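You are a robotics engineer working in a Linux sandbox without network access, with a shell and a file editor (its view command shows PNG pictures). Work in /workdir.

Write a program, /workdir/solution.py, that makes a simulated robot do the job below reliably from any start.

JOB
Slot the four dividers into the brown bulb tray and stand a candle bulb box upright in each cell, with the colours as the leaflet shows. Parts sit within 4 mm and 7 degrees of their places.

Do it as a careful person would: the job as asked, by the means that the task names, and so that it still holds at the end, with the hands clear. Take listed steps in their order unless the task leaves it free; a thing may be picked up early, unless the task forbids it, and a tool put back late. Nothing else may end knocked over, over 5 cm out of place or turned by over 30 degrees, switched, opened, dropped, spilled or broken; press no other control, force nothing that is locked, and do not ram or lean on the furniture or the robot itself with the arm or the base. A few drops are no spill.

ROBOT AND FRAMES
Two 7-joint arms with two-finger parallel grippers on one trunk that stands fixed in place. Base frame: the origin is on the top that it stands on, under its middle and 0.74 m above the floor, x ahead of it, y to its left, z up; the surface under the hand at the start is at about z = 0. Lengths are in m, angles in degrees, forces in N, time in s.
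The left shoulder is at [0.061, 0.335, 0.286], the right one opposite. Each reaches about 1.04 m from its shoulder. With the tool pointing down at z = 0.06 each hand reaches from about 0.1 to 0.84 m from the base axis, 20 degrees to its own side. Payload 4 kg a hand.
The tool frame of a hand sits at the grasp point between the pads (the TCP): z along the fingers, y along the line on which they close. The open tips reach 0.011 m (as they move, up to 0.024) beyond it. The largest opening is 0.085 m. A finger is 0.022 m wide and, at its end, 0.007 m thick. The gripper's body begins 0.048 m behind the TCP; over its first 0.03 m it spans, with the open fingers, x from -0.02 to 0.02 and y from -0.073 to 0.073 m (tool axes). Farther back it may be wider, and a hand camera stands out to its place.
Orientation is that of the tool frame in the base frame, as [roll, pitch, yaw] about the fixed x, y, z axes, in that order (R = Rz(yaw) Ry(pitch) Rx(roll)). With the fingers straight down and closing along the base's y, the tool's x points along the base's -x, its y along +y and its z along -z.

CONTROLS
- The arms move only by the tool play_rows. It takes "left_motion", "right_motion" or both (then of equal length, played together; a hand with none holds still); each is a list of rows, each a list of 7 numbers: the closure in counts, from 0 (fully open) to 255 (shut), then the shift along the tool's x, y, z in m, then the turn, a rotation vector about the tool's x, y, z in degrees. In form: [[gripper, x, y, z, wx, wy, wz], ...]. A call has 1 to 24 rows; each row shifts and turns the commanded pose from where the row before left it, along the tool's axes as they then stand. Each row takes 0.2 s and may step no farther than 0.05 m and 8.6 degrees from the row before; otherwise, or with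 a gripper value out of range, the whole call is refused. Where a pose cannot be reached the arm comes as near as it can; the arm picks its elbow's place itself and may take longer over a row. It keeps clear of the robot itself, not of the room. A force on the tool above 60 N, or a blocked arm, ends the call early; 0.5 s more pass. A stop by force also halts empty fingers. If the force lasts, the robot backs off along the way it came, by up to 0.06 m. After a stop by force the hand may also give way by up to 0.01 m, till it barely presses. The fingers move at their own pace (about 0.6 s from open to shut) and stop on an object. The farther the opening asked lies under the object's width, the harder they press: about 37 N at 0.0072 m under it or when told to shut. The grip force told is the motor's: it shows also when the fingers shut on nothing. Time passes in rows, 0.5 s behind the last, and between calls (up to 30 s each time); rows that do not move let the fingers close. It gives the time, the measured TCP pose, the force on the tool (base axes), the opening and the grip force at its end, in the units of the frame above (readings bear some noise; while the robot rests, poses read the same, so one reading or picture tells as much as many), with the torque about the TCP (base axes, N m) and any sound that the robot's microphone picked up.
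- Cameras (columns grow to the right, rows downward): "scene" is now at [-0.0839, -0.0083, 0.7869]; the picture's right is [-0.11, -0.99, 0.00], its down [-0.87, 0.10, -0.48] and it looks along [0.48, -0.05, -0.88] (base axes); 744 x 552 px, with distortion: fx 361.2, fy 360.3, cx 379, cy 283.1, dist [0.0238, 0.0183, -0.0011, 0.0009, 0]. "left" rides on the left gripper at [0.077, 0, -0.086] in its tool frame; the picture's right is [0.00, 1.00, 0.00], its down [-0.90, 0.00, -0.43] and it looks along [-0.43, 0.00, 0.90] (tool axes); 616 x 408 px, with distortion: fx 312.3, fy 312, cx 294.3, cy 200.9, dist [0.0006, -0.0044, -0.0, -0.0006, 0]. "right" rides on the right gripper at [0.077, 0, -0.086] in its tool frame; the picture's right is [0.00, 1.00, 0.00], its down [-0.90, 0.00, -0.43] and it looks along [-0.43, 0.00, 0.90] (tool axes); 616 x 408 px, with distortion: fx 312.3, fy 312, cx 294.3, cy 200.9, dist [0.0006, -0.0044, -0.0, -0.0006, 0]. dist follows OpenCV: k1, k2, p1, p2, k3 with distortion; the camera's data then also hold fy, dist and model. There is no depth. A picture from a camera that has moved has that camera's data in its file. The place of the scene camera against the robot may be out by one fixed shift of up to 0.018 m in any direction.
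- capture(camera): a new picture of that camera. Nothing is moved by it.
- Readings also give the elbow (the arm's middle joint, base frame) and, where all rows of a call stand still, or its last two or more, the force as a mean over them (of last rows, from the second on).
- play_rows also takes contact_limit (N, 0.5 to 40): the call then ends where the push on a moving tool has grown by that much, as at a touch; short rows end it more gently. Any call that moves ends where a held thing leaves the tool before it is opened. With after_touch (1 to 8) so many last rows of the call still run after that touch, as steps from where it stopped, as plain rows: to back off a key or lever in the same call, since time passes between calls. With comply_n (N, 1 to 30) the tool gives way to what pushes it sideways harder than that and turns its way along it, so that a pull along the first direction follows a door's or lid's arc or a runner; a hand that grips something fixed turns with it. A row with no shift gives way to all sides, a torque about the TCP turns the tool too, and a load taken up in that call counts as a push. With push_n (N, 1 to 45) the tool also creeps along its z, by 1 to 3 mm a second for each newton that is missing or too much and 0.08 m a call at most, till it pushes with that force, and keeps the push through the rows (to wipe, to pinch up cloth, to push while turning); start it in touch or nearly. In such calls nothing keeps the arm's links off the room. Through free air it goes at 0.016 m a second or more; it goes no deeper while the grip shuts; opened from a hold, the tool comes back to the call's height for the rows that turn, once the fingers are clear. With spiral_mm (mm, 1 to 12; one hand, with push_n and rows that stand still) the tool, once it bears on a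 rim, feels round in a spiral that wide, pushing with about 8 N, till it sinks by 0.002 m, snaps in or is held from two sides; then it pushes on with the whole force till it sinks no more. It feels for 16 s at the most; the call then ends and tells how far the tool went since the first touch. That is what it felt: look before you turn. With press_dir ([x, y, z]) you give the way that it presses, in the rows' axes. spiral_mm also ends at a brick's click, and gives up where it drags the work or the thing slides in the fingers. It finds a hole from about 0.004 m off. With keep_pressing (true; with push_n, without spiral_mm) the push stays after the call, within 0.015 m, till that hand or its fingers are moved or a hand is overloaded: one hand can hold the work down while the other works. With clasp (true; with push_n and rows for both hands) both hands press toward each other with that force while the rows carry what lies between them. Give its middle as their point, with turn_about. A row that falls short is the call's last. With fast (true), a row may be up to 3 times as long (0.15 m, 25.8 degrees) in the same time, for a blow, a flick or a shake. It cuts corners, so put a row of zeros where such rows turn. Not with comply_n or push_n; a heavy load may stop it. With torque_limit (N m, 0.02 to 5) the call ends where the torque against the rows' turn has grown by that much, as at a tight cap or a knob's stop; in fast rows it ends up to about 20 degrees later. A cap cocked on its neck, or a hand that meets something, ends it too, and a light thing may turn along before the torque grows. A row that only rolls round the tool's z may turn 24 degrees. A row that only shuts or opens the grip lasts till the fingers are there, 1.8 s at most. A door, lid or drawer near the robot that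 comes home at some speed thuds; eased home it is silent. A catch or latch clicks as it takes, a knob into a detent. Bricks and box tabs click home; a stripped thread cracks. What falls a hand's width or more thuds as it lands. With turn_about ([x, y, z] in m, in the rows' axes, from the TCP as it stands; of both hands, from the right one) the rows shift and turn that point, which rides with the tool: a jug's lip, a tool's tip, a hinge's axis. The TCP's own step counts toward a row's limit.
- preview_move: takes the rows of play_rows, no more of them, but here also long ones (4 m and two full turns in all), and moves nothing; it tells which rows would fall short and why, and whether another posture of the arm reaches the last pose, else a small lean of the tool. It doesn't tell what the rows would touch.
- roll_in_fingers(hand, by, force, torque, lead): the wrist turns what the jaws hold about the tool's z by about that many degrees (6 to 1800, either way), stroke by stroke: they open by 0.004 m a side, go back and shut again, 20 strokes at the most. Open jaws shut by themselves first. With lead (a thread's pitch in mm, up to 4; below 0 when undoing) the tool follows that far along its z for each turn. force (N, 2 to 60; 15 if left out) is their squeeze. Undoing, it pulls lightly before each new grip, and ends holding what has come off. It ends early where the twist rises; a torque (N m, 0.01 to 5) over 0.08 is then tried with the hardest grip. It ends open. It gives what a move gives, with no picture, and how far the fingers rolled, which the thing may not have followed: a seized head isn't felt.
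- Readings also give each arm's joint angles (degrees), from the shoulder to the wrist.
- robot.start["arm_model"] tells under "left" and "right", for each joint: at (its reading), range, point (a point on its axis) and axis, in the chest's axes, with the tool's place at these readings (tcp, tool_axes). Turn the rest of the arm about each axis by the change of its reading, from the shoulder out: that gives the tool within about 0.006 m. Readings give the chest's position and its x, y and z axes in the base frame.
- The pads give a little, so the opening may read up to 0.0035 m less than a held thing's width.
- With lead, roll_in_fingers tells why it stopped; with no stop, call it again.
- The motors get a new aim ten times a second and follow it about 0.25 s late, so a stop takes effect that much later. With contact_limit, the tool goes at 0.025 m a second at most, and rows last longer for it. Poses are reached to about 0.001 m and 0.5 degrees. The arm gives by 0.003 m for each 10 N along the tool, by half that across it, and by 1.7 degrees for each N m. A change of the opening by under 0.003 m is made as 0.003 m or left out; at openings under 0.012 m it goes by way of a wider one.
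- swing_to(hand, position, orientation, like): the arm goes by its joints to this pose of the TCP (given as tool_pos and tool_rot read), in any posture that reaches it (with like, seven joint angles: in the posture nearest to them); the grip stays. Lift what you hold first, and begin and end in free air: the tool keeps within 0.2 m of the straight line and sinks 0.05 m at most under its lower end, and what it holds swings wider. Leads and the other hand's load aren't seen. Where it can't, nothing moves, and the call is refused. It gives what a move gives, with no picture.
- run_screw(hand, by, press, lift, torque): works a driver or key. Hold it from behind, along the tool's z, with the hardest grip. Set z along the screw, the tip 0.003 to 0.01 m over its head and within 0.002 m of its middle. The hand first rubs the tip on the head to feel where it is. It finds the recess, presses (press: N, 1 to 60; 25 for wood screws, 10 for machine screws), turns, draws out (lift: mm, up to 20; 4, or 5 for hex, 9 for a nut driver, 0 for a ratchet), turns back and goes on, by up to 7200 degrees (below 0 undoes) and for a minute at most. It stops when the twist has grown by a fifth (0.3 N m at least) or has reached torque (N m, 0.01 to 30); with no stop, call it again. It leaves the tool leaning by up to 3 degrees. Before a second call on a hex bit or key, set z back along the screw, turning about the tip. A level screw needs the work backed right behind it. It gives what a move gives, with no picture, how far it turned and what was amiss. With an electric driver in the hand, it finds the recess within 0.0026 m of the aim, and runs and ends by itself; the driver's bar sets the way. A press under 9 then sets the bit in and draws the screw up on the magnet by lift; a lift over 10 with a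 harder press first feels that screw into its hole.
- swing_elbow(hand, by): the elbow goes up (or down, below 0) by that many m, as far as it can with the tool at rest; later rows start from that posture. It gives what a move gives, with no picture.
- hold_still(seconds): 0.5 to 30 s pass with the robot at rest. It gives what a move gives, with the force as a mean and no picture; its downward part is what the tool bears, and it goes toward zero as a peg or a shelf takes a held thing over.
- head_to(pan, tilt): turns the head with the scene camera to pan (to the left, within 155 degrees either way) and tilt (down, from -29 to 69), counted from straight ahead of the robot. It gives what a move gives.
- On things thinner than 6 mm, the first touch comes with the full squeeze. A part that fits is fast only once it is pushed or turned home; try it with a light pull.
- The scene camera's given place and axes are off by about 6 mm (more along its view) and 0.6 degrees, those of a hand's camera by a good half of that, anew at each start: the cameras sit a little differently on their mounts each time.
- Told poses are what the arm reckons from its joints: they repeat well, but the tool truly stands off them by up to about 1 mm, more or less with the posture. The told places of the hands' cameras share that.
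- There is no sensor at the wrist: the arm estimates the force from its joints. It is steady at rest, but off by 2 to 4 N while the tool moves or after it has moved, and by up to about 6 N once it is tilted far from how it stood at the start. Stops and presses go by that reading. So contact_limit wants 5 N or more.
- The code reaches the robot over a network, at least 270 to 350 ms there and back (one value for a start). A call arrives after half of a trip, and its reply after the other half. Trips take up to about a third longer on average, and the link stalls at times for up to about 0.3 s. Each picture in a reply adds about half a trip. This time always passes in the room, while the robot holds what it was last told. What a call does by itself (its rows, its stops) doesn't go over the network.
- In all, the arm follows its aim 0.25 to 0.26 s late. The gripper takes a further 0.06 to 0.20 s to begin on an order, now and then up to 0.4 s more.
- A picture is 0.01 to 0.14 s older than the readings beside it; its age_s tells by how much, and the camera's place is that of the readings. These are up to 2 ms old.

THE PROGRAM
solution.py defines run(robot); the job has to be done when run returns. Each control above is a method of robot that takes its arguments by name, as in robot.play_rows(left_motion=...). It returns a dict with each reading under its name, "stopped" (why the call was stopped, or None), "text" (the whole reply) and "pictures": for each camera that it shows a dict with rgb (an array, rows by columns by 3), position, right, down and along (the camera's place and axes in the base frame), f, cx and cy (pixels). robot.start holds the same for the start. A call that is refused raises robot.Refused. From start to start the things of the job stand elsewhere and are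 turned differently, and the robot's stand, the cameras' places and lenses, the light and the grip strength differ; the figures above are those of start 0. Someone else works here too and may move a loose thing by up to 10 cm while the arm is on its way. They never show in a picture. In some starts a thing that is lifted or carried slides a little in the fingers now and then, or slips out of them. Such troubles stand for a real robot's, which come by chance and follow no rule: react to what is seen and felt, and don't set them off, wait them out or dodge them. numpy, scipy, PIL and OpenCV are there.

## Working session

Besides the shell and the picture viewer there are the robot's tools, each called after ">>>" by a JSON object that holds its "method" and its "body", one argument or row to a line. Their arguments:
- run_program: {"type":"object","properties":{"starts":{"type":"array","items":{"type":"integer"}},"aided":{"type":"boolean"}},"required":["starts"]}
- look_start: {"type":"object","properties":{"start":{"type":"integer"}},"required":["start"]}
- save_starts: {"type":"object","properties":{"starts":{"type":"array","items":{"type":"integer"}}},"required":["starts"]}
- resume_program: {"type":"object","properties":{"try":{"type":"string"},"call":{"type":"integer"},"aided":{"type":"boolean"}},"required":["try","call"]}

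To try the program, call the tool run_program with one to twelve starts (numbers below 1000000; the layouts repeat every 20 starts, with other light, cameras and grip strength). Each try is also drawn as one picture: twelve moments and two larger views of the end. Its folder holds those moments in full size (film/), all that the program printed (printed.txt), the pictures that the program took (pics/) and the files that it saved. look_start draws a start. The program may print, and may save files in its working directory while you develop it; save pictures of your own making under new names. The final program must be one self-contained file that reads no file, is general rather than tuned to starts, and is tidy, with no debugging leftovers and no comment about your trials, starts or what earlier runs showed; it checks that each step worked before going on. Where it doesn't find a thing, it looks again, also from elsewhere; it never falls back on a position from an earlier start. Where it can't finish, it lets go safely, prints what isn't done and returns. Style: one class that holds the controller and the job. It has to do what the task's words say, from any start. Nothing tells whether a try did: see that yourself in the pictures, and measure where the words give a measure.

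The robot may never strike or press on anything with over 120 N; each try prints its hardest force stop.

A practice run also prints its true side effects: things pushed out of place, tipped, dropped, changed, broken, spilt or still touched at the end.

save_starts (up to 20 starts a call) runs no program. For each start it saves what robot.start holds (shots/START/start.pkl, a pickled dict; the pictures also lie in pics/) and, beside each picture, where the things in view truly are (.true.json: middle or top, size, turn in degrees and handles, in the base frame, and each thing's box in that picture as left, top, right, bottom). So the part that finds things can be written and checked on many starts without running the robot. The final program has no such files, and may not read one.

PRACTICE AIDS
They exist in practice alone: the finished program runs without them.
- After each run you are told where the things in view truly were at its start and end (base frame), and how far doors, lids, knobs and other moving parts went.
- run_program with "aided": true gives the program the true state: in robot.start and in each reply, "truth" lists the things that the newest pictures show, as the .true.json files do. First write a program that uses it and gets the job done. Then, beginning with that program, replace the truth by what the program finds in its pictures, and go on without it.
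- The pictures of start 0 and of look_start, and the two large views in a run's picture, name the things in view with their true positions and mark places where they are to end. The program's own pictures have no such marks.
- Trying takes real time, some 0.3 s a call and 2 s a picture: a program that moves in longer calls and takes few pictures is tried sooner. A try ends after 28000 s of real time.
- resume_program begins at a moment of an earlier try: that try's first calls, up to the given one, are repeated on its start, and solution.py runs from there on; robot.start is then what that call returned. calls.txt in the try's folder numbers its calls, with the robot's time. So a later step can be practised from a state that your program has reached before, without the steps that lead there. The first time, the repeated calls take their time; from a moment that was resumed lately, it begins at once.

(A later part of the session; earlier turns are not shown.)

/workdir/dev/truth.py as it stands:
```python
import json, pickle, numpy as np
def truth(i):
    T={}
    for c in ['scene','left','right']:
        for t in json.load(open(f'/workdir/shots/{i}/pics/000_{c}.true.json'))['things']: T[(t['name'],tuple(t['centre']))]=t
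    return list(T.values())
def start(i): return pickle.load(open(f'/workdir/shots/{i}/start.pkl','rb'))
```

```bash
cd /workdir && ls -la . src dev runs && cat src/00_head.py src/02_vision.py src/10_init.py
```

```text
.:
total 68
drwxr-xr-x  9 agent agent  4096 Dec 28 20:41 .
drwxr-xr-x 22 root  root   4096 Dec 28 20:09 ..
drwxr-xr-x  2 agent agent  4096 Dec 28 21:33 dev
drwxr-xr-x  2 agent agent  4096 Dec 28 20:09 pics
drwxr-xr-x 29 agent agent  4096 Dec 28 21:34 runs
drwxr-xr-x 22 agent agent  4096 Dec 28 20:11 shots
-rw-r--r--  1 agent agent 29618 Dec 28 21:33 solution.py
drwxr-xr-x  2 agent agent  4096 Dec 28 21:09 src
drwxr-xr-x  3 agent agent  4096 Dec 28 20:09 start0
drwxr-xr-x  2 agent agent  4096 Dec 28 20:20 v

dev:
total 148
drwxr-xr-x 2 agent agent  4096 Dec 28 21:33 .
drwxr-xr-x 9 agent agent  4096 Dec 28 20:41 ..
-rw-r--r-- 1 agent agent  8042 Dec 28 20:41 aided1.py
-rw-r--r-- 1 agent agent  9479 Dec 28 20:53 aided2.py
-rw-r--r-- 1 agent agent 10878 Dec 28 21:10 aided3.py
-rw-r--r-- 1 agent agent  9329 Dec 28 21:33 aided4.py
-rw-r--r-- 1 agent agent  4299 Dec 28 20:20 ba.py
-rw-r--r-- 1 agent agent  2006 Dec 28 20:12 base.py
-rw-r--r-- 1 agent agent  1731 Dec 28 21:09 c1.py
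-rw-r--r-- 1 agent agent  1207 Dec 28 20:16 cam.py
-rw-r--r-- 1 agent agent  1215 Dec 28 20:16 kin.py
-rw-r--r-- 1 agent agent   755 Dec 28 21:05 logs.py
-rw-r--r-- 1 agent agent   252 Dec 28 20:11 mont.py
-rw-r--r-- 1 agent agent   367 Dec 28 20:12 mont2.py
-rw-r--r-- 1 agent agent  1239 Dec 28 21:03 off.py
-rw-r--r-- 1 agent agent  1247 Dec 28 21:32 s1.py
-rw-r--r-- 1 agent agent   788 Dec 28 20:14 sheet.py
-rw-r--r-- 1 agent agent   766 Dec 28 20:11 summ.py
-rw-r--r-- 1 agent agent  1193 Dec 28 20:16 t1.py
-rw-r--r-- 1 agent agent  1422 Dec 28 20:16 t2.py
-rw-r--r-- 1 agent agent   824 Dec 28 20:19 t3.py
-rw-r--r-- 1 agent agent   753 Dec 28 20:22 t4.py
-rw-r--r-- 1 agent agent  1458 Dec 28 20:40 t5.py
-rw-r--r-- 1 agent agent  1623 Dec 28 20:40 t6.py
-rw-r--r-- 1 agent agent  1203 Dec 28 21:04 t7.py
-rw-r--r-- 1 agent agent   326 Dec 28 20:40 truth.py
-rw-r--r-- 1 agent agent  1063 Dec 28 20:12 x1.py
-rw-r--r-- 1 agent agent  1461 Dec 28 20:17 x2.py
-rw-r--r-- 1 agent agent  1488 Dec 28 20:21 x3.py

runs:
total 116
drwxr-xr-x 29 agent agent 4096 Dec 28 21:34 .
drwxr-xr-x  9 agent agent 4096 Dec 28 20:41 ..
drwxr-xr-x  4 agent agent 4096 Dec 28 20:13 002_start0
drwxr-xr-x  4 agent agent 4096 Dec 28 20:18 003_start0
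drwxr-xr-x  4 agent agent 4096 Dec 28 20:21 004_start0
drwxr-xr-x  4 agent agent 4096 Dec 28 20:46 005_start0
drwxr-xr-x  4 agent agent 4096 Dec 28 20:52 006_start0
drwxr-xr-x  4 agent agent 4096 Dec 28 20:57 007_start1
drwxr-xr-x  4 agent agent 4096 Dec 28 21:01 007_start2
drwxr-xr-x  4 agent agent 4096 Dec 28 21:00 007_start3
drwxr-xr-x  4 agent agent 4096 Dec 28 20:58 007_start4
drwxr-xr-x  4 agent agent 4096 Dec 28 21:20 008_start4
drwxr-xr-x  4 agent agent 4096 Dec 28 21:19 008_start5
drwxr-xr-x  4 agent agent 4096 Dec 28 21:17 008_start6
drwxr-xr-x  4 agent agent 4096 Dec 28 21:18 008_start7
drwxr-xr-x  4 agent agent 4096 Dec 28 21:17 008_start8
drwxr-xr-x  4 agent agent 4096 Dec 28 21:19 008_start9
drwxr-xr-x  4 agent agent 4096 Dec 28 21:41 009_start0
drwxr-xr-x  4 agent agent 4096 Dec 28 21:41 009_start1
drwxr-xr-x  4 agent agent 4096 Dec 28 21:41 009_start10
drwxr-xr-x  4 agent agent 4096 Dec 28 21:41 009_start11
drwxr-xr-x  4 agent agent 4096 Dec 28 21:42 009_start12
drwxr-xr-x  4 agent agent 4096 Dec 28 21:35 009_start13
drwxr-xr-x  4 agent agent 4096 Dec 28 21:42 009_start14
drwxr-xr-x  4 agent agent 4096 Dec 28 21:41 009_start15
drwxr-xr-x  4 agent agent 4096 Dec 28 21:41 009_start16
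drwxr-xr-x  4 agent agent 4096 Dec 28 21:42 009_start17
drwxr-xr-x  4 agent agent 4096 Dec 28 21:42 009_start18
drwxr-xr-x  4 agent agent 4096 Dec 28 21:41 009_start19

src:
total 44
drwxr-xr-x 2 agent agent  4096 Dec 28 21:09 .
drwxr-xr-x 9 agent agent  4096 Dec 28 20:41 ..
-rw-r--r-- 1 agent agent  2931 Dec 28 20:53 00_head.py
-rw-r--r-- 1 agent agent  1810 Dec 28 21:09 02_vision.py
-rw-r--r-- 1 agent agent   646 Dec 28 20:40 10_init.py
-rw-r--r-- 1 agent agent 12328 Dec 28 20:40 20_arm.py
-rw-r--r-- 1 agent agent  4384 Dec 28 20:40 30_move.py
"""Slot four dividers into the bulb tray and stand a candle bulb box in each cell.

Lengths are in metres and angles in radians unless a name or a call says degrees.
A pose is a 4 x 4 matrix in the base frame.
"""
import itertools
from types import SimpleNamespace as Record

import cv2
import numpy as np
from scipy import ndimage
from scipy.spatial.transform import Rotation

HANDS = ("left", "right")
UP = np.array([0.0, 0.0, 1.0])

# The parts. The tray's frame lies on the bench under its middle, y along its length.
BOX = np.array([0.038, 0.038, 0.100])
CARD = 0.003
DIVIDER_HEIGHT = 0.058
DIVIDER_LENGTH = {"long": 0.191, "short": 0.082}
TRAY = np.array([0.091, 0.179, 0.071])
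TRAY_FLOOR = 0.013
BOARD = np.array([0.145, 0.235, 0.009])
PITCH = np.array([0.044, 0.044])
RACK = np.array([0.100, 0.160, 0.026])
RACK_FLOOR = 0.010
LEAFLET = np.array([0.420, 0.193, 0.265])
LEAFLET_LEAN = np.radians(27)

# The robot.
FULL_OPENING = 0.085
WRIST_TO_TCP = 0.3095
UPPER_ARM, FOREARM = 0.4208, 0.3143


class Trouble(Exception):
    """A step did not work out; the caller looks again and retries."""


def pose(position=(0, 0, 0), turn=(0, 0, 0)):
    """A pose from a position and a rotation vector or matrix."""
    result = np.eye(4)
    result[:3, 3] = position
    result[:3, :3] = turn if np.ndim(turn) == 2 else Rotation.from_rotvec(turn).as_matrix()
    return result


def upright(x, y, z, yaw):
    return pose((x, y, z), (0, 0, yaw))


def inverse(frame):
    return pose(-frame[:3, :3].T @ frame[:3, 3], frame[:3, :3].T)


def apply(frame, points):
    return np.asarray(points) @ frame[:3, :3].T + frame[:3, 3]


def shifted(frame, shift):
    return pose(frame[:3, 3] + shift, frame[:3, :3])


def heading(frame):
    return np.arctan2(frame[1, 0], frame[0, 0])


def turn_of(frame):
    return Rotation.from_matrix(frame[:3, :3]).as_rotvec()


def tool_down(position, facing, lean=0.0):
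    """Fingers down, the camera looking towards `facing`, the tips leaning that way by `lean`."""
    return pose(position, (0, 0, facing)) @ pose(turn=(0, np.pi - lean, 0))


def tip_reach(opening):
    """How far the finger tips stand beyond the TCP."""
    return 0.0255 - 0.0135 * (opening / FULL_OPENING) ** 2.7


def spin(axis, angles):
    """Rotation matrices about one unit axis, one for each angle."""
    k = np.cross(np.eye(3), axis)
    angles = np.asarray(angles)[..., None, None]
    return np.eye(3) + np.sin(angles) * k + (1 - np.cos(angles)) * (k @ k)


def unit(vectors):
    return vectors / np.linalg.norm(vectors, axis=-1, keepdims=True)


def wrapped(angle, period=2 * np.pi):
    return (angle + period / 2) % period - period / 2


def roll_pitch_roll(turns):
    """The angles about z, y and z again that make up each rotation matrix."""
    return np.c_[np.arctan2(turns[:, 1, 2], turns[:, 0, 2]), np.arccos(np.clip(turns[:, 2, 2], -1, 1)),
                 np.arctan2(turns[:, 2, 1], -turns[:, 2, 0])]




def make_view(picture, camera=None):
    """An undistorted, white-balanced picture with the pose of its camera."""
    lens = np.array([[picture["f"], 0, picture["cx"]],
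                     [0, picture.get("fy", picture["f"]), picture["cy"]], [0, 0, 1.0]])
    image = cv2.undistort(np.ascontiguousarray(picture["rgb"]), lens,
                          np.array(picture.get("dist", np.zeros(5)), float)).astype(np.float32)
    pixels = cv2.resize(image, None, fx=0.125, fy=0.125, interpolation=cv2.INTER_AREA).reshape(-1, 3) + 1
    pixels = pixels[(pixels.mean(1) >= np.percentile(pixels.mean(1), 45)) & (pixels.max(1) < 254)]
    tint = np.log(pixels / pixels.mean(1, keepdims=True))
    cast = np.zeros(3)
    for width in (0.12, 0.08, 0.05, 0.04, 0.04):
        weight = np.exp(-np.sum((tint - cast) ** 2, 1) / (2 * width ** 2)) + 1e-9
        cast = weight @ tint / weight.sum()
    image /= (np.exp(cast) * (weight @ pixels.mean(1) / weight.sum())).astype(np.float32)
    if camera is None:
        axes = np.array([picture["right"], picture["down"], picture["along"]]).T
        camera = pose(picture["position"], Rotation.from_matrix(axes).as_matrix())
    return Record(image=image, lens=lens, pose=camera)


def project(view, points):
    """The pixels of points; those behind the camera land far outside the picture."""
    seen = apply(inverse(view.pose), points) @ view.lens.T
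    return np.where(seen[..., 2:] > 0.01, seen[..., :2] / np.maximum(seen[..., 2:], 0.01), -1e4)


def sample(image, pixels, outside=np.nan):
    """The picture's values at an array of pixels."""
    flat = pixels.reshape(-1, pixels.shape[-2], 2).astype(np.float32)
    values = cv2.remap(image, flat, None, cv2.INTER_LINEAR, borderValue=(outside,) * 4)
    return values.reshape(pixels.shape[:-1] + image.shape[2:])
class BulbTrayJob:
    """The controller of both arms and the job that they do."""

    def __init__(self, robot):
        self.robot = robot
        self.readings = robot.start
        self.arms = {hand: self.read_arm_model(hand) for hand in HANDS}
        self.aim = {hand: self.tool(hand) for hand in HANDS}
        self.opening = {hand: FULL_OPENING for hand in HANDS}
        self.closure = {hand: 0 for hand in HANDS}
        self.load = {hand: None for hand in HANDS}
        self.wall = self.arms["right"].shoulder[1] - 0.15
        self.tray = self.rack = self.leaflet = None
        self.boxes, self.dividers, self.seated = [], [], {}
```

```bash
cd /workdir && cat src/20_arm.py src/30_move.py
```

```text
    # ------------------------------------------------------------------ arm model

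    def read_arm_model(self, hand):
        start = self.robot.start
        model = start["arm_model"][hand]
        chest = pose(start["chest position"], np.array(start["chest axes"]).T)
        points, axes = apply(chest, model["point"]), unit(np.array(model["axis"]) @ chest[:3, :3].T)
        tool_axes = Rotation.from_matrix(np.array(model["tool_axes"]).T).as_matrix()
        tool = chest @ pose(model["tcp"], tool_axes)
        links = [UP, points[3] - points[1], points[5] - points[3], tool[:3, 2]]
        signs = np.ones(7)
        signs[::2] = [np.sign(axis @ link) for axis, link in zip(axes[::2], links)]
        return Record(at=np.radians(model["at"]), limits=np.radians(model["range"]), points=points,
                      axes=axes, tool=tool, signs=signs,
                      shoulder=np.r_[points[0, :2], points[1, 2]])

    def forward(self, hand, joints):
        """Tool poses, joint points and joint axes for rows of joint angles."""
        arm = self.arms[hand]
        turn, shift = np.tile(np.eye(3), (len(joints), 1, 1)), np.zeros((len(joints), 3))
        points, axes = [], []
        for i, (point, axis) in enumerate(zip(arm.points, arm.axes)):
            points.append(turn @ point + shift)
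            axes.append(turn @ axis)
            turn = turn @ spin(axis, joints[:, i] - arm.at[i])
            shift = points[-1] - turn @ point
        tools = np.tile(np.eye(4), (len(joints), 1, 1))
        tools[:, :3, :3], tools[:, :3, 3] = turn, shift
        return tools @ arm.tool, np.stack(points, 1), np.stack(axes, 1)

    def track(self, hand, joints, goals, steps=4):
        """The least change of each posture that brings the tool to its goal, and whether it does."""
        goals = np.broadcast_to(goals, (len(joints), 4, 4))
        for _ in range(steps):
            tools, points, axes = self.forward(hand, joints)
            turn = goals[:, :3, :3] @ tools[:, :3, :3].swapaxes(1, 2)
            error = np.c_[goals[:, :3, 3] - tools[:, :3, 3], Rotation.from_matrix(turn).as_rotvec()]
            jacobian = np.concatenate([np.cross(axes, tools[:, None, :3, 3] - points), axes], 2)
            normal = jacobian.swapaxes(1, 2) @ jacobian + 1e-5 * np.eye(6)
            change = (jacobian @ np.linalg.solve(normal, error[..., None]))[..., 0]
            joints = joints + np.clip(change, -0.3, 0.3)
        return joints, np.abs(error).max(1) < 0.002

    def postures(self, hand, goal):
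        """Elbow-up postures for a tool pose, and how far the elbow is swung aside in each."""
        arm = self.arms[hand]
        swivel = np.radians([0, 10, -10, 20, -20, 35, -35, 50, -50])
        span = goal[:3, 3] - WRIST_TO_TCP * goal[:3, 2] - arm.shoulder
        reach = np.linalg.norm(span)
        if not 0.2 < reach < UPPER_ARM + FOREARM - 0.01:
            return np.zeros((0, 7)), np.zeros(0)
        along = (reach ** 2 + UPPER_ARM ** 2 - FOREARM ** 2) / (2 * reach)
        aside = spin(unit(span), swivel) @ unit(UP - span * span[2] / reach ** 2)
        elbow = along * unit(span) + np.sqrt(UPPER_ARM ** 2 - along ** 2) * aside
        upper, hinge = unit(elbow), unit(np.cross(elbow, span))
        shoulder = np.stack([np.cross(hinge, upper), hinge, upper], 2)
        bend = np.arccos(np.sum(upper * unit(span - elbow), 1))
        wrist = (shoulder @ spin((0, 1, 0), bend)).swapaxes(1, 2) @ goal[:3, :3]
        first, last = roll_pitch_roll(shoulder), roll_pitch_roll(wrist)
        twisted = np.abs(first[:, 2]) > np.pi / 2
        first[twisted] = first[twisted] * [1, -1, 1] + [np.pi, 0, np.pi]
        angles = np.c_[first, bend, last + [0, 0, np.pi]]
        joints, reached = self.track(hand, wrapped(angles * arm.signs), goal, steps=6)
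        return wrapped(joints[reached]), swivel[reached]

    def joint_room(self, hand, joints):
        """The least angle that is left to any joint's limit."""
        low, high = self.arms[hand].limits.T
        room = np.minimum(joints - low, high - joints)
        return (room - np.radians([5, 5, 5, 2, 5, 3, 10])).min(-1)

    # ------------------------------------------------------------------ clearance

    def hand_spheres(self, opening, load=None):
        """Spheres (x, y, z, radius) in the tool frame that cover the hand and what it holds."""
        tip, pad = tip_reach(opening), opening / 2
        side = [(x, pad + 0.007, tip - z, 0.008) for x in (-0.005, 0.005) for z in (0.007, 0.019, 0.031)]
        side += [(0, pad + 0.014, tip - 0.052, 0.018), (0, 0.04 + pad / 2.3, -0.048, 0.02),
                 (0, 0.05, -0.072, 0.02), (0.058, 0.022, -0.15, 0.03)]
        spheres = side + [(x, -y, z, r) for x, y, z, r in side]
        spheres += [(0, 0, -0.072, 0.028), (-0.04, 0, -0.1, 0.027), (0.082, 0, -0.096, 0.022),
                    (0.05, 0, -0.11, 0.015)]
        spheres += [(0, 0, -z, 0.042) for z in np.arange(0.12, 0.27, 0.035)]
        if load is not None:
            radius = max(load.size.min() / 2, 0.008) * 1.2
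            grid = [np.linspace(-1, 1, int(s / 0.03) + 1) * (s / 2 - 0.008) * (s > 0.04) for s in load.size]
            spheres += [(*p, radius) for p in apply(load.in_hand, list(itertools.product(*grid)))]
        return np.array(spheres)

    def body_spheres(self, hand, joints, opening, load=None):
        """Centres and radii of the spheres of the hand, forearm and upper arm, in that order."""
        tools, points, _ = self.forward(hand, joints)
        spheres = self.hand_spheres(opening, load)
        centres = [spheres[:, :3] @ tools[:, :3, :3].swapaxes(1, 2) + tools[:, None, :3, 3]]
        radii = [spheres[:, 3]]
        for near, far, count, radius in ((5, 3, 8, 0.058), (3, 1, 10, 0.062)):
            share = np.linspace(0, 1, count)[:, None]
            centres.append(points[:, None, near] * (1 - share) + points[:, None, far] * share)
            radii.append(np.full(count, radius))
        return np.concatenate(centres, 1), np.concatenate(radii), len(spheres)

    def obstacles(self, ignore=()):
        """Blocks (pose, size) that stand for the room, the mast and the things on the bench."""
        blocks = [(pose((0.3, 0, -0.5)), (3, 4, 1)),
                  (pose((0, self.wall - 0.5, 0)), (4, 1.04, 4)),
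                  (pose((0, 0, 0.05)), (0.15, 0.065, 0.1)), (pose((0, 0, 0.03)), (0.1, 0.1, 0.06)),
                  (pose((-0.04, 0, 0.42), (0, -0.13, 0)), (0.08, 0.06, 0.7)),
                  (pose((-0.09, 0, 0.8)), (0.2, 0.2, 0.15))]
        if self.leaflet is not None:
            sheet = self.leaflet @ pose(turn=(0, LEAFLET_LEAN, 0)) @ pose((0.035, 0, 0.15))
            blocks.append((sheet, (0.09, LEAFLET[0] + 0.02, 0.32)))
            blocks.append((self.leaflet @ pose((0.16, 0, 0.13)), (0.08, LEAFLET[0] + 0.02, 0.28)))
        if self.tray is not None and "tray" not in ignore:
            blocks.append((self.tray @ pose((0, 0, TRAY[2] / 2)), TRAY))
            blocks.append((self.tray @ pose((0, 0, 0.012)), (*BOARD[:2], 0.024)))
        if self.rack is not None and "rack" not in ignore:
            blocks.append((self.rack @ pose((0, 0, RACK[2] / 2)), RACK))
        things = self.boxes + self.dividers + list(self.seated.values())
        return blocks + [(t.pose, t.size) for t in things if not any(t is other for other in ignore)]

    def clearance(self, hand, joints, opening, load=None, ignore=()):
        """The least gap between the arm and anything else, for each row of joint angles."""
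        centres, radii, in_hand = self.body_spheres(hand, joints, opening, load)
        gaps = np.full(len(joints), np.inf)
        for frame, size in self.obstacles(ignore):
            beyond = np.abs(apply(inverse(frame), centres)) - np.asarray(size) / 2
            distance = np.linalg.norm(np.maximum(beyond, 0), axis=2) + np.minimum(beyond.max(2), 0)
            gaps = np.minimum(gaps, (distance - radii).min(1))
        for arm in self.arms.values():
            offset = centres[:, :in_hand] - arm.shoulder
            offset[..., 2] = np.maximum(offset[..., 2], 0)
            girth = np.where(centres[:, :in_hand, 2] > 0.17, 0.075, 0.052)
            gaps = np.minimum(gaps, (np.linalg.norm(offset, axis=2) - girth - radii[:in_hand]).min(1))
        own_upper_arm = centres[:, :in_hand, None] - centres[:, None, -10:]
        gaps = np.minimum(gaps, (np.linalg.norm(own_upper_arm, axis=3).min(2) - 0.06 - radii[:in_hand]).min(1))
        other = self.other(hand)
        others, sizes, _ = self.body_spheres(other, self.joints(other)[None], self.opening[other],
                                             self.load[other])
        apart = np.linalg.norm(centres[:, :, None] - others[0], axis=3) - radii[:, None] - sizes
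        return np.minimum(gaps, apart.min((1, 2)) - 0.02)

    def plan(self, hand, path, opening, load=None, ignore=()):
        """The best posture at the first of these tool poses from which the arm can follow them all.

        Gives its joints, the least gap on the way and a cost, or None.
        """
        joints, swivel = self.postures(hand, path[-1])
        good = np.ones(len(joints), bool)
        gaps, room = np.full(len(joints), np.inf), np.full(len(joints), np.inf)
        for goal in self.waypoints(path[::-1], 0.025):
            if not good.any():
                return None
            joints, reached = self.track(hand, joints, goal)
            room = np.minimum(room, self.joint_room(hand, joints))
            gaps = np.minimum(gaps, self.clearance(hand, joints, opening, load, ignore))
            good &= reached & (room > 0) & (gaps > 0)
        if not good.any():
            return None
        travel = np.abs(joints - self.joints(hand)).max(1)
        cost = (0.6 * np.abs(swivel) + 0.08 * travel + 100 * np.maximum(0.012 - gaps, 0)
                + 15 * np.maximum(0.04 - gaps, 0) + 3 * np.maximum(0.1 - room, 0))
        best = np.argmin(np.where(good, cost, np.inf))
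        return Record(hand=hand, joints=joints[best], path=path, gap=gaps[best], cost=cost[best])

    @staticmethod
    def waypoints(path, step, turn_step=0.14):
        """Poses along straight lines through the path, no farther apart than the steps."""
        points = [path[0]]
        for a, b in zip(path, path[1:]):
            shift, turn = b[:3, 3] - a[:3, 3], turn_of(inverse(a) @ b)
            count = int(max(np.linalg.norm(shift) / step, np.linalg.norm(turn) / turn_step)) + 1
            points += [shifted(a @ pose(turn=turn * i / count), shift * i / count)
                       for i in range(1, count + 1)]
        return points

    def route(self, hand, goal):
        """Postures through which the arm can swing to the goal posture without touching anything."""
        start = self.joints(hand)
        opening, load = self.opening[hand], self.load[hand]
        needed = min(0.02, self.clearance(hand, np.array([start, goal]), opening, load).min() - 0.003)

        def raised(joints, height):
            tool = self.forward(hand, joints[None])[0][0]
            inward = (self.arms[hand].shoulder + [0.25, 0, 0] - tool[:3, 3]) * [1, 1, 0]
            return self.track(hand, joints[None], shifted(tool, height * (UP + inward)), 8)[0][0]

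        def clear(a, b):
            way = np.linspace(a, b, int(np.abs(b - a).max() / 0.06) + 2)
            return (self.clearance(hand, way, opening, load).min() >= needed
                    and self.joint_room(hand, b) > -0.03)

        options = [[]]
        for height in (0.06, 0.15):
            over_start, over_goal = raised(start, height), raised(goal, height)
            options += [[over_goal], [over_start], [over_start, over_goal]]
        for share in (0.5, 0.0, 1.0):
            middle = np.r_[self.high_posture(hand)[:6], start[6] + share * (goal[6] - start[6])]
            options += [[middle], [over_start, middle, over_goal]]
        for vias in options:
            stops = [start] + vias + [goal]
            if all(clear(a, b) for a, b in zip(stops, stops[1:])):
                return stops[1:]
        return None

    def high_posture(self, hand):
        """A posture with the hand high and near its own shoulder."""
        shoulder = self.arms[hand].shoulder
        place = (shoulder[0] + 0.25, 0.8 * shoulder[1], 0.42)
        return self.postures(hand, tool_down(place, np.pi))[0][0]

    # ------------------------------------------------------------------ moving

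    @staticmethod
    def other(hand):
        return HANDS[1 - HANDS.index(hand)]

    def tool(self, hand):
        turn = Rotation.from_euler("xyz", self.readings[f"{hand}_tool_rot"], degrees=True)
        return pose(self.readings[f"{hand}_tool_pos"], turn.as_matrix())

    def joints(self, hand):
        return np.radians(self.readings[f"{hand}_joint angles"])

    def take_reply(self, hand, reply, aim):
        """Notes a move's readings; gives the reason for which it stopped early, or None."""
        self.readings = reply
        astray = np.linalg.norm(self.tool(hand)[:3, 3] - aim[:3, 3]) > 0.004
        self.aim[hand] = self.tool(hand) if reply["stopped"] or astray else aim
        return reply["stopped"] or ("fell short" if astray else None)

    def move(self, hand, *path, step=0.025, **options):
        """Moves the tool along straight lines; gives the reason for an early stop, or None."""
        points = self.waypoints([self.aim[hand], *path], step)
        for first in range(0, len(points) - 1, 24):
            part = points[first:first + 25]
            changes = [inverse(a) @ b for a, b in zip(part, part[1:])]
            rows = [[self.closure[hand], *c[:3, 3].tolist(), *np.degrees(turn_of(c)).tolist()]
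                    for c in changes]
            reply = self.robot.play_rows(**{f"{hand}_motion": rows}, **options)
            stop = self.take_reply(hand, reply, part[-1])
            if stop:
                return stop
        return None

    def grip(self, hand, opening):
        """Drives the fingers to an opening; gives the opening that they reach."""
        self.closure[hand] = int(round(255 * (1 - opening / FULL_OPENING)))
        rows = [[self.closure[hand], 0, 0, 0, 0, 0, 0]] * 2
        self.take_reply(hand, self.robot.play_rows(**{f"{hand}_motion": rows}), self.aim[hand])
        self.opening[hand] = self.readings[f"{hand}_grip_width"]
        return self.opening[hand]

    def swing(self, hand, goal):
        """Swings the arm to a posture, in pieces short enough to keep to the checked way."""
        stops = self.route(hand, goal)
        if stops is None:
            raise Trouble(f"no clear way for the {hand} arm")
        for stop in stops:
            start = self.joints(hand)
            pieces = int((np.abs(stop - start) / np.radians([50, 40, 50, 50, 60, 50, 150])).max()) + 1
            for joints in np.linspace(start, stop, pieces + 1)[1:]:
                tool = self.forward(hand, joints[None])[0][0]
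                angles = Rotation.from_matrix(tool[:3, :3]).as_euler("xyz", degrees=True)
                try:
                    reply = self.robot.swing_to(hand=hand, position=tool[:3, 3].tolist(),
                                                orientation=angles.tolist(),
                                                like=np.degrees(joints).tolist())
                except self.robot.Refused as refusal:
                    raise Trouble(f"the {hand} arm cannot swing: {refusal}") from None
                reason = self.take_reply(hand, reply, tool)
                if reason:
                    raise Trouble(f"the {hand} arm stopped: {reason}")

    def go(self, hand, goal):
        """Swings the tool to a pose in free air, in the best posture for it."""
        plan = self.plan(hand, [goal], self.opening[hand], self.load[hand])
        if plan is None:
            raise Trouble(f"the {hand} hand cannot reach {np.round(goal[:3, 3], 2)}")
        self.swing(hand, plan.joints)

    def park(self, hand):
        """Takes the hand up and to its own side, out of the other's way."""
        shoulder = self.arms[hand].shoulder
        place = np.array([shoulder[0] + 0.27, shoulder[1] * (1.15 if hand == "left" else 1.0), 0.38])
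        if np.linalg.norm(self.tool(hand)[:3, 3] - place) > 0.02:
            plans = [self.plan(hand, [tool_down(place, facing)], self.opening[hand], self.load[hand])
                     for facing in np.radians([-90, -40, 40, 90, 180])]
            self.swing(hand, self.cheapest(plans, f"the {hand} arm has no place to wait").joints)

    @staticmethod
    def cheapest(plans, complaint):
        plans = [plan for plan in plans if plan is not None]
        if not plans:
            raise Trouble(complaint)
        return min(plans, key=lambda plan: plan.cost)
```

```bash
cd /workdir && cat dev/aided4.py dev/off.py dev/logs.py
```

```text
import pickle, time
class Aided(BulbTrayJob):
    log=[]; fallen=set(); under=0.0035; ready=0
    def snap(s,cam,tag):
        r=s.robot.capture(camera=cam); s.truth=r['truth']
        p=dict(r['pictures'][cam]); p['rgb']=cv2.imencode('.png',p['rgb'])[1]
        s.log.append(dict(tag=tag,cam=cam,pic=p,truth=r['truth'],read={k:v for k,v in s.readings.items() if k not in('pictures','truth')}))
        s.update(r['truth']); return r['truth']
    def update(s,T):
        for t in T:
            c,y=np.array(t['centre']),np.radians(t['yaw']); n=t['name']
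            for key,name,P in (('leaflet','tray leaflet',upright(c[0],c[1],0,y+np.pi/2)@pose((-0.0965,0,0))),('tray','brown bulb tray',upright(c[0],c[1],0,y+np.pi/2)),('rack','rack',upright(c[0],c[1],0,y))):
                if name in n:
                    if getattr(s,key) is not None and np.linalg.norm(getattr(s,key)[:3,3]-P[:3,3])>0.005: print('MOVED',t,s.readings['clock'])
                    setattr(s,key,P)
        s.wall=s.tray[1,3]-0.595
        for t in T:
            c,y=np.array(t['centre']),np.radians(t['yaw']); n=t['name']
            if ('box' in n or ' divider' in n) and np.abs(apply(inverse(s.tray),c)[:2]/TRAY[:2]).max()>0.5:
                L=s.boxes if 'box' in n else s.dividers; kind=n.split()[0]
                if any(s.load[h] is not None and np.linalg.norm((s.tool(h)@s.load[h].in_hand)[:3,3]-c)<0.02 for h in HANDS): continue
                if t['tilt']>20 or c[2]>0.052:
                    if tuple(c) not in s.fallen: print('FALLEN',t); s.fallen.add(tuple(c))
                    continue
                m=[b for b in L if b.kind==kind and np.linalg.norm(b.pose[:3,3]-c)<0.015]
                if m:
                    if np.linalg.norm(m[0].pose[:3,3]-c)>0.004: print('SHIFTED',t)
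                    m[0].pose=upright(*c,y)
                else:
                    if s.ready: print('NEW',t,s.readings['clock'])
                    L.append(Record(kind=kind,pose=upright(*c,y),size=BOX if 'box' in n else np.array([DIVIDER_LENGTH[kind],CARD,DIVIDER_HEIGHT])))
    def held(s,h,tag):
        T=s.snap(h,tag); tool=s.tool(h); ld=s.load[h]
        exp=(tool@ld.in_hand)[:3,3]
        t=min([t for t in T if t['name'].startswith(ld.kind)],key=lambda t:np.linalg.norm(np.array(t['centre'])-exp),default=None)
        if t is None: return
        e=np.array(t['centre'])-exp
        if np.abs(e).max()>0.0016 or t['tilt']>1:
            print('    SLIDE',(tool[:3,:3].T@e*1000).round(1),t['tilt'],s.readings['clock']); ld.in_hand=inverse(tool)@shifted(tool@ld.in_hand,e*[0,0,1])
    def heard(s): return [l for l in s.readings['text'].split('\n') if 'heard' in l],s.readings['clock']
    def must(s,r):
        if r: raise Trouble(r)
    def pick(s,h,thing,grasps,opening,box):
        L=s.boxes if box else s.dividers
        s.grip(h,opening); plans=[]
        for g,extra in grasps:
            if plans and extra>min(p.cost for p in plans): break
            G=thing.pose@g
            for d in ([0,0,0.1],-0.09*G[:3,2]+[0,0,0.04]):
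                p=s.plan(h,[shifted(G,d),G],opening,ignore=[thing])
                if p and s.route(h,p.joints) is not None: p.cost+=extra; p.g=g; plans.append(p); break
        if not plans: L[:]=[x for x in L if x is not thing]
        p=s.cheapest(plans,'no grasp'); s.swing(h,p.joints)
        for tag in ('hover','near'):
            T=s.snap(h,tag+' '+thing.kind)
            if not any(t['name'].startswith(thing.kind) and np.linalg.norm(np.array(t['centre'])-thing.pose[:3,3])<0.015 for t in T):
                L[:]=[x for x in L if x is not thing]; s.move(h,p.path[0]); raise Trouble('gone at '+tag)
            G=thing.pose@p.g
            s.must(s.move(h,shifted(G,0.45*(p.path[0][:3,3]-p.path[1][:3,3])) if tag=='hover' else G,step=0.015))
        if box:
            for _ in range(4):
                s.grip(h,0.0372-s.under); F=s.readings[h+'_grasp_force']
                if 9.5<=F<=14: break
                s.under=min(s.under*11.5/max(F,1),s.under+0.002); s.grip(h,0.044)
        else: s.grip(h,0)
        thing.in_hand=inverse(s.tool(h))@thing.pose; thing.in_hand[1,3]=0
        L[:]=[x for x in L if x is not thing]; s.load[h]=thing
        s.must(s.move(h,shifted(s.aim[h],[0,0,0.01]),shifted(p.path[0],[0,0,0.025])))
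        return p
    def put(s,h,targets,stop,opening,ignore,sides=None):
        ld=s.load[h]; plans=[]
        for T in targets:
            G=T@inverse(ld.in_hand); p=s.plan(h,[shifted(G,[0,0,0.115]),shifted(G,[0,0,stop])],s.opening[h],ignore=ignore)
            if p: p.T=T; plans.append(p)
        p=s.cheapest(plans,'no place'); s.swing(h,p.joints); s.held(h,'carried'); G=p.T@inverse(ld.in_hand)
        if sides is not None:
            sd=np.round(p.T[:3,:3].T@np.r_[sides,0]); corner=(sd-UP)*BOX/2; tilt=np.cross(UP,sd*0.005/BOX)
            P=[p.T@pose(corner-sd*i+UP*(0.058-d),tilt*sh)@pose(-corner)@inverse(ld.in_hand) for i,d,sh in ((0,-0.052,0),(0,-0.036,0),(0.0025,-0.008,1),(0.0025,0.002,1),(-0.0012,0.0045,1),(-0.0002,0.013,1),(0,0.025,0))]
            s.must(s.move(h,*P[:3],contact_limit=7,step=0.005))
            s.must(s.move(h,*P[3:],step=0.002,contact_limit=10))
        r=s.move(h,shifted(G,[0,0,stop]),contact_limit=7,step=0.01); d=(s.tool(h)[:3,3]-G[:3,3])
        if d[2]>stop+0.01: raise Trouble('blocked %s %s'%(d,r))
        s.grip(h,opening); s.load[h]=None; ld.pose=p.T
        s.must(s.move(h,shifted(s.aim[h],[0,0,0.07])))
    def trouble(s,h,e):
        print('TROUBLE',str(e)[:110],s.heard(),s.tool(h)[:3,3].round(3)); s.snap(h,'trouble')
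        if s.load[h] and 'left the tool' not in str(e): return True
        lost=s.load[h]; s.load[h]=None; s.grip(h,0.085); s.move(h,shifted(s.aim[h],[0,0,0.03])); at=s.tool(h)[:3,3]
        if lost:
            for f in (0,1.57,3.14):
                try: s.go(h,tool_down((at[0],at[1],0.24),f)); s.snap(h,'fallen')
                except Trouble as e: pass
        s.park(h); s.snap('scene','trouble'); return bool(lost and lost.size is BOX)
    def job(s):
        s.update(s.robot.start['truth'])
        for h in HANDS:
            t=s.tool(h); s.move(h,shifted(t,[0,0,max(0.01,0.37-t[2,3])]))
        for h in HANDS: s.park(h)
        s.readings=s.robot.head_to(pan=-10,tilt=66); s.snap('scene','scene')
        h='right'
        for T in [tool_down((0.33,-0.3,0.36),-1.57),tool_down((0.3,-0.33,0.36),-2.6),tool_down((0.28,-0.1,0.36),3.14)]:
            if len(s.boxes)<8:
                try: s.go(h,T); s.snap(h,'survey')
                except Trouble as e: print(e)
        s.park(h); h='left'
        if len(s.dividers)<4: s.go(h,tool_down((0.33,s.tray[1,3]+0.22,0.3),3.14)); s.snap(h,'rack')
        s.ready=1
        for kind,y in (('long',0),('short',0),('short',1),('short',-1)):
          for att in range(3):
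            try:
                d=[d for d in s.dividers if d.kind==kind]; print(kind,end=' ')
                if not d: break
                d=max(d,key=lambda d:d.pose[0,3])
                gs=[(tool_down((sx*(0.022 if kind=='short' else 0),0,0.029-0.005),f,np.radians(l))@pose((0,0,0.017-0.0255)),abs(l)/10) for l in (0,15,-15,25,-25,35,-35) for f,sx in ((0,1),(np.pi,-1))]
                s.pick(h,d,gs,0.02,0)
                Ts=[s.tray@upright(0,y*PITCH[1],TRAY_FLOOR+0.029,a+(np.pi/2 if kind=='long' else 0)) for a in (0,np.pi)]
                s.put(h,Ts,-0.003,0.014,['tray']); break
            except Trouble as e:
                if s.trouble(h,e): return
        s.park(h); h='right'
        col=[['orange','blue','blue','green'],['green','blue','blue','orange']]
        for r,c in [(0,0),(0,1),(0,2),(0,3),(1,0),(1,2),(1,1),(1,3)]:
          for att in range(4):
            try:
                if not [b for b in s.boxes if b.kind==col[r][c]]: print('NO BOX',r,c); break
                b=max([b for b in s.boxes if b.kind==col[r][c]],key=lambda b:min(0.3,np.linalg.norm(b.pose[:2,3]-[0.06,-0.33]))); print(r,c,end=', ')
                drop=r==1 and c in(1,3); depth=0.018 if drop else 0.028
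                gs=[(tool_down((0,0,0.05-depth+0.012),k*np.pi/2,np.radians(l))@pose((0,0,-0.0118)),abs(l)/10+3*(l!=0)) for l in (0,12,24,32,40,-40) for k in range(4)]
                p=s.pick(h,b,gs,0.056,1)
                if abs(p.g[2,2])<0.99:
                    spots=[np.array([x,y]) for x in np.arange(0.2,0.45,0.03) for y in np.arange(-0.35,-0.05,0.03) if np.hypot(x-0.06,y+0.33)>0.27 and abs(y-s.tray[1,3])>0.17]
                    sp=max(spots,key=lambda q:min([0.12]+[np.linalg.norm(q-o.pose[:2,3]) for o in s.boxes]))
                    s.put(h,[upright(*sp,0.05,k*np.pi/4) for k in range(8)],-0.002,0.056,[]); s.boxes.append(b); continue
                Ts=[s.tray@upright((0.5-r)*PITCH[0],(c-1.5)*PITCH[1],TRAY_FLOOR+0.05,k*np.pi/2) for k in range(4)]
                Ts=[T for T in Ts if (abs((T@inverse(b.in_hand))[0,1])>0.7)==(r==0)]
                s.put(h,Ts,depth+0.002 if drop else -0.003,0.046,['tray']+list(s.seated.values()),(1-2*r,-1 if c==0 else 1)); s.seated[r,c]=b; break
            except Trouble as e:
                if s.trouble(h,e): return
        s.go(h,s.tray@tool_down((0,0,0.22),0,0)); s.snap(h,'final'); s.park(h); s.snap('scene','final'); print('END')
def run(robot):
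    import io,contextlib
    j=Aided(robot); t=time.time()
    try: j.job()
    finally: pickle.dump(j.log,open('log.pkl','wb'))
import sys; sys.path.insert(0,'/workdir/dev')
from truth import truth,start
import glob
exec(''.join(open(f).read() for f in sorted(glob.glob('/workdir/src/*.py'))))
class FakeRobot:
    class Refused(Exception): pass
    def __init__(s,st): s.start=st
def make(i):
    s=BulbTrayJob(FakeRobot(start(i))); s.readings=dict(s.readings)
    for t in truth(i):
        c,y=np.array(t['centre']),np.radians(t['yaw']); n=t['name']; kind=n.split()[0]
        if 'tray leaflet' in n: s.leaflet=upright(c[0],c[1],0,y+np.pi/2)@pose((-0.0965,0,0))
        elif 'bulb tray' in n: s.tray=upright(c[0],c[1],0,y+np.pi/2); s.wall=c[1]-0.595
        elif 'rack' in n: s.rack=upright(c[0],c[1],0,y)
        elif 'bulb box' in n: s.boxes.append(Record(kind=kind,pose=upright(*c,y),size=BOX))
        elif ' divider' in n: s.dividers.append(Record(kind=kind,pose=upright(*c,y),size=np.array([DIVIDER_LENGTH[kind],CARD,DIVIDER_HEIGHT])))
    def swing(hand,j):
        s.readings[hand+'_joint angles']=np.degrees(j); T=s.forward(hand,j[None])[0][0]
        s.readings[hand+'_tool_pos']=T[:3,3]; s.readings[hand+'_tool_rot']=Rotation.from_matrix(T[:3,:3]).as_euler('xyz',degrees=True); s.aim[hand]=T
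    s.swing=swing
    for h in HANDS: s.park(h)
    return s
import pickle,cv2,numpy as np
def load(run):
    L=pickle.load(open(f'/workdir/runs/{run}/log.pkl','rb'))
    return L
def rgb(e): return cv2.imdecode(e['pic']['rgb'],1)
def sheet(ims,cols,out='/workdir/v/a.png',sc=1.0,gain=True):
    o=[]
    for i in ims:
        if gain: g=np.percentile(i,99); i=np.clip(255*(i/max(g,40))**0.8,0,255).astype(np.uint8)
        if sc!=1: i=cv2.resize(i,None,fx=sc,fy=sc,interpolation=cv2.INTER_CUBIC if sc>1 else cv2.INTER_AREA)
        o.append(i)
    H=max(i.shape[0] for i in o); W=max(i.shape[1] for i in o)
    o=[np.pad(i,((0,H-i.shape[0]),(0,W-i.shape[1]),(0,0))) for i in o]
    while len(o)%cols: o.append(o[0]*0)
    cv2.imwrite(out,np.vstack([np.hstack(o[k:k+cols]) for k in range(0,len(o),cols)])[...,::-1])
```

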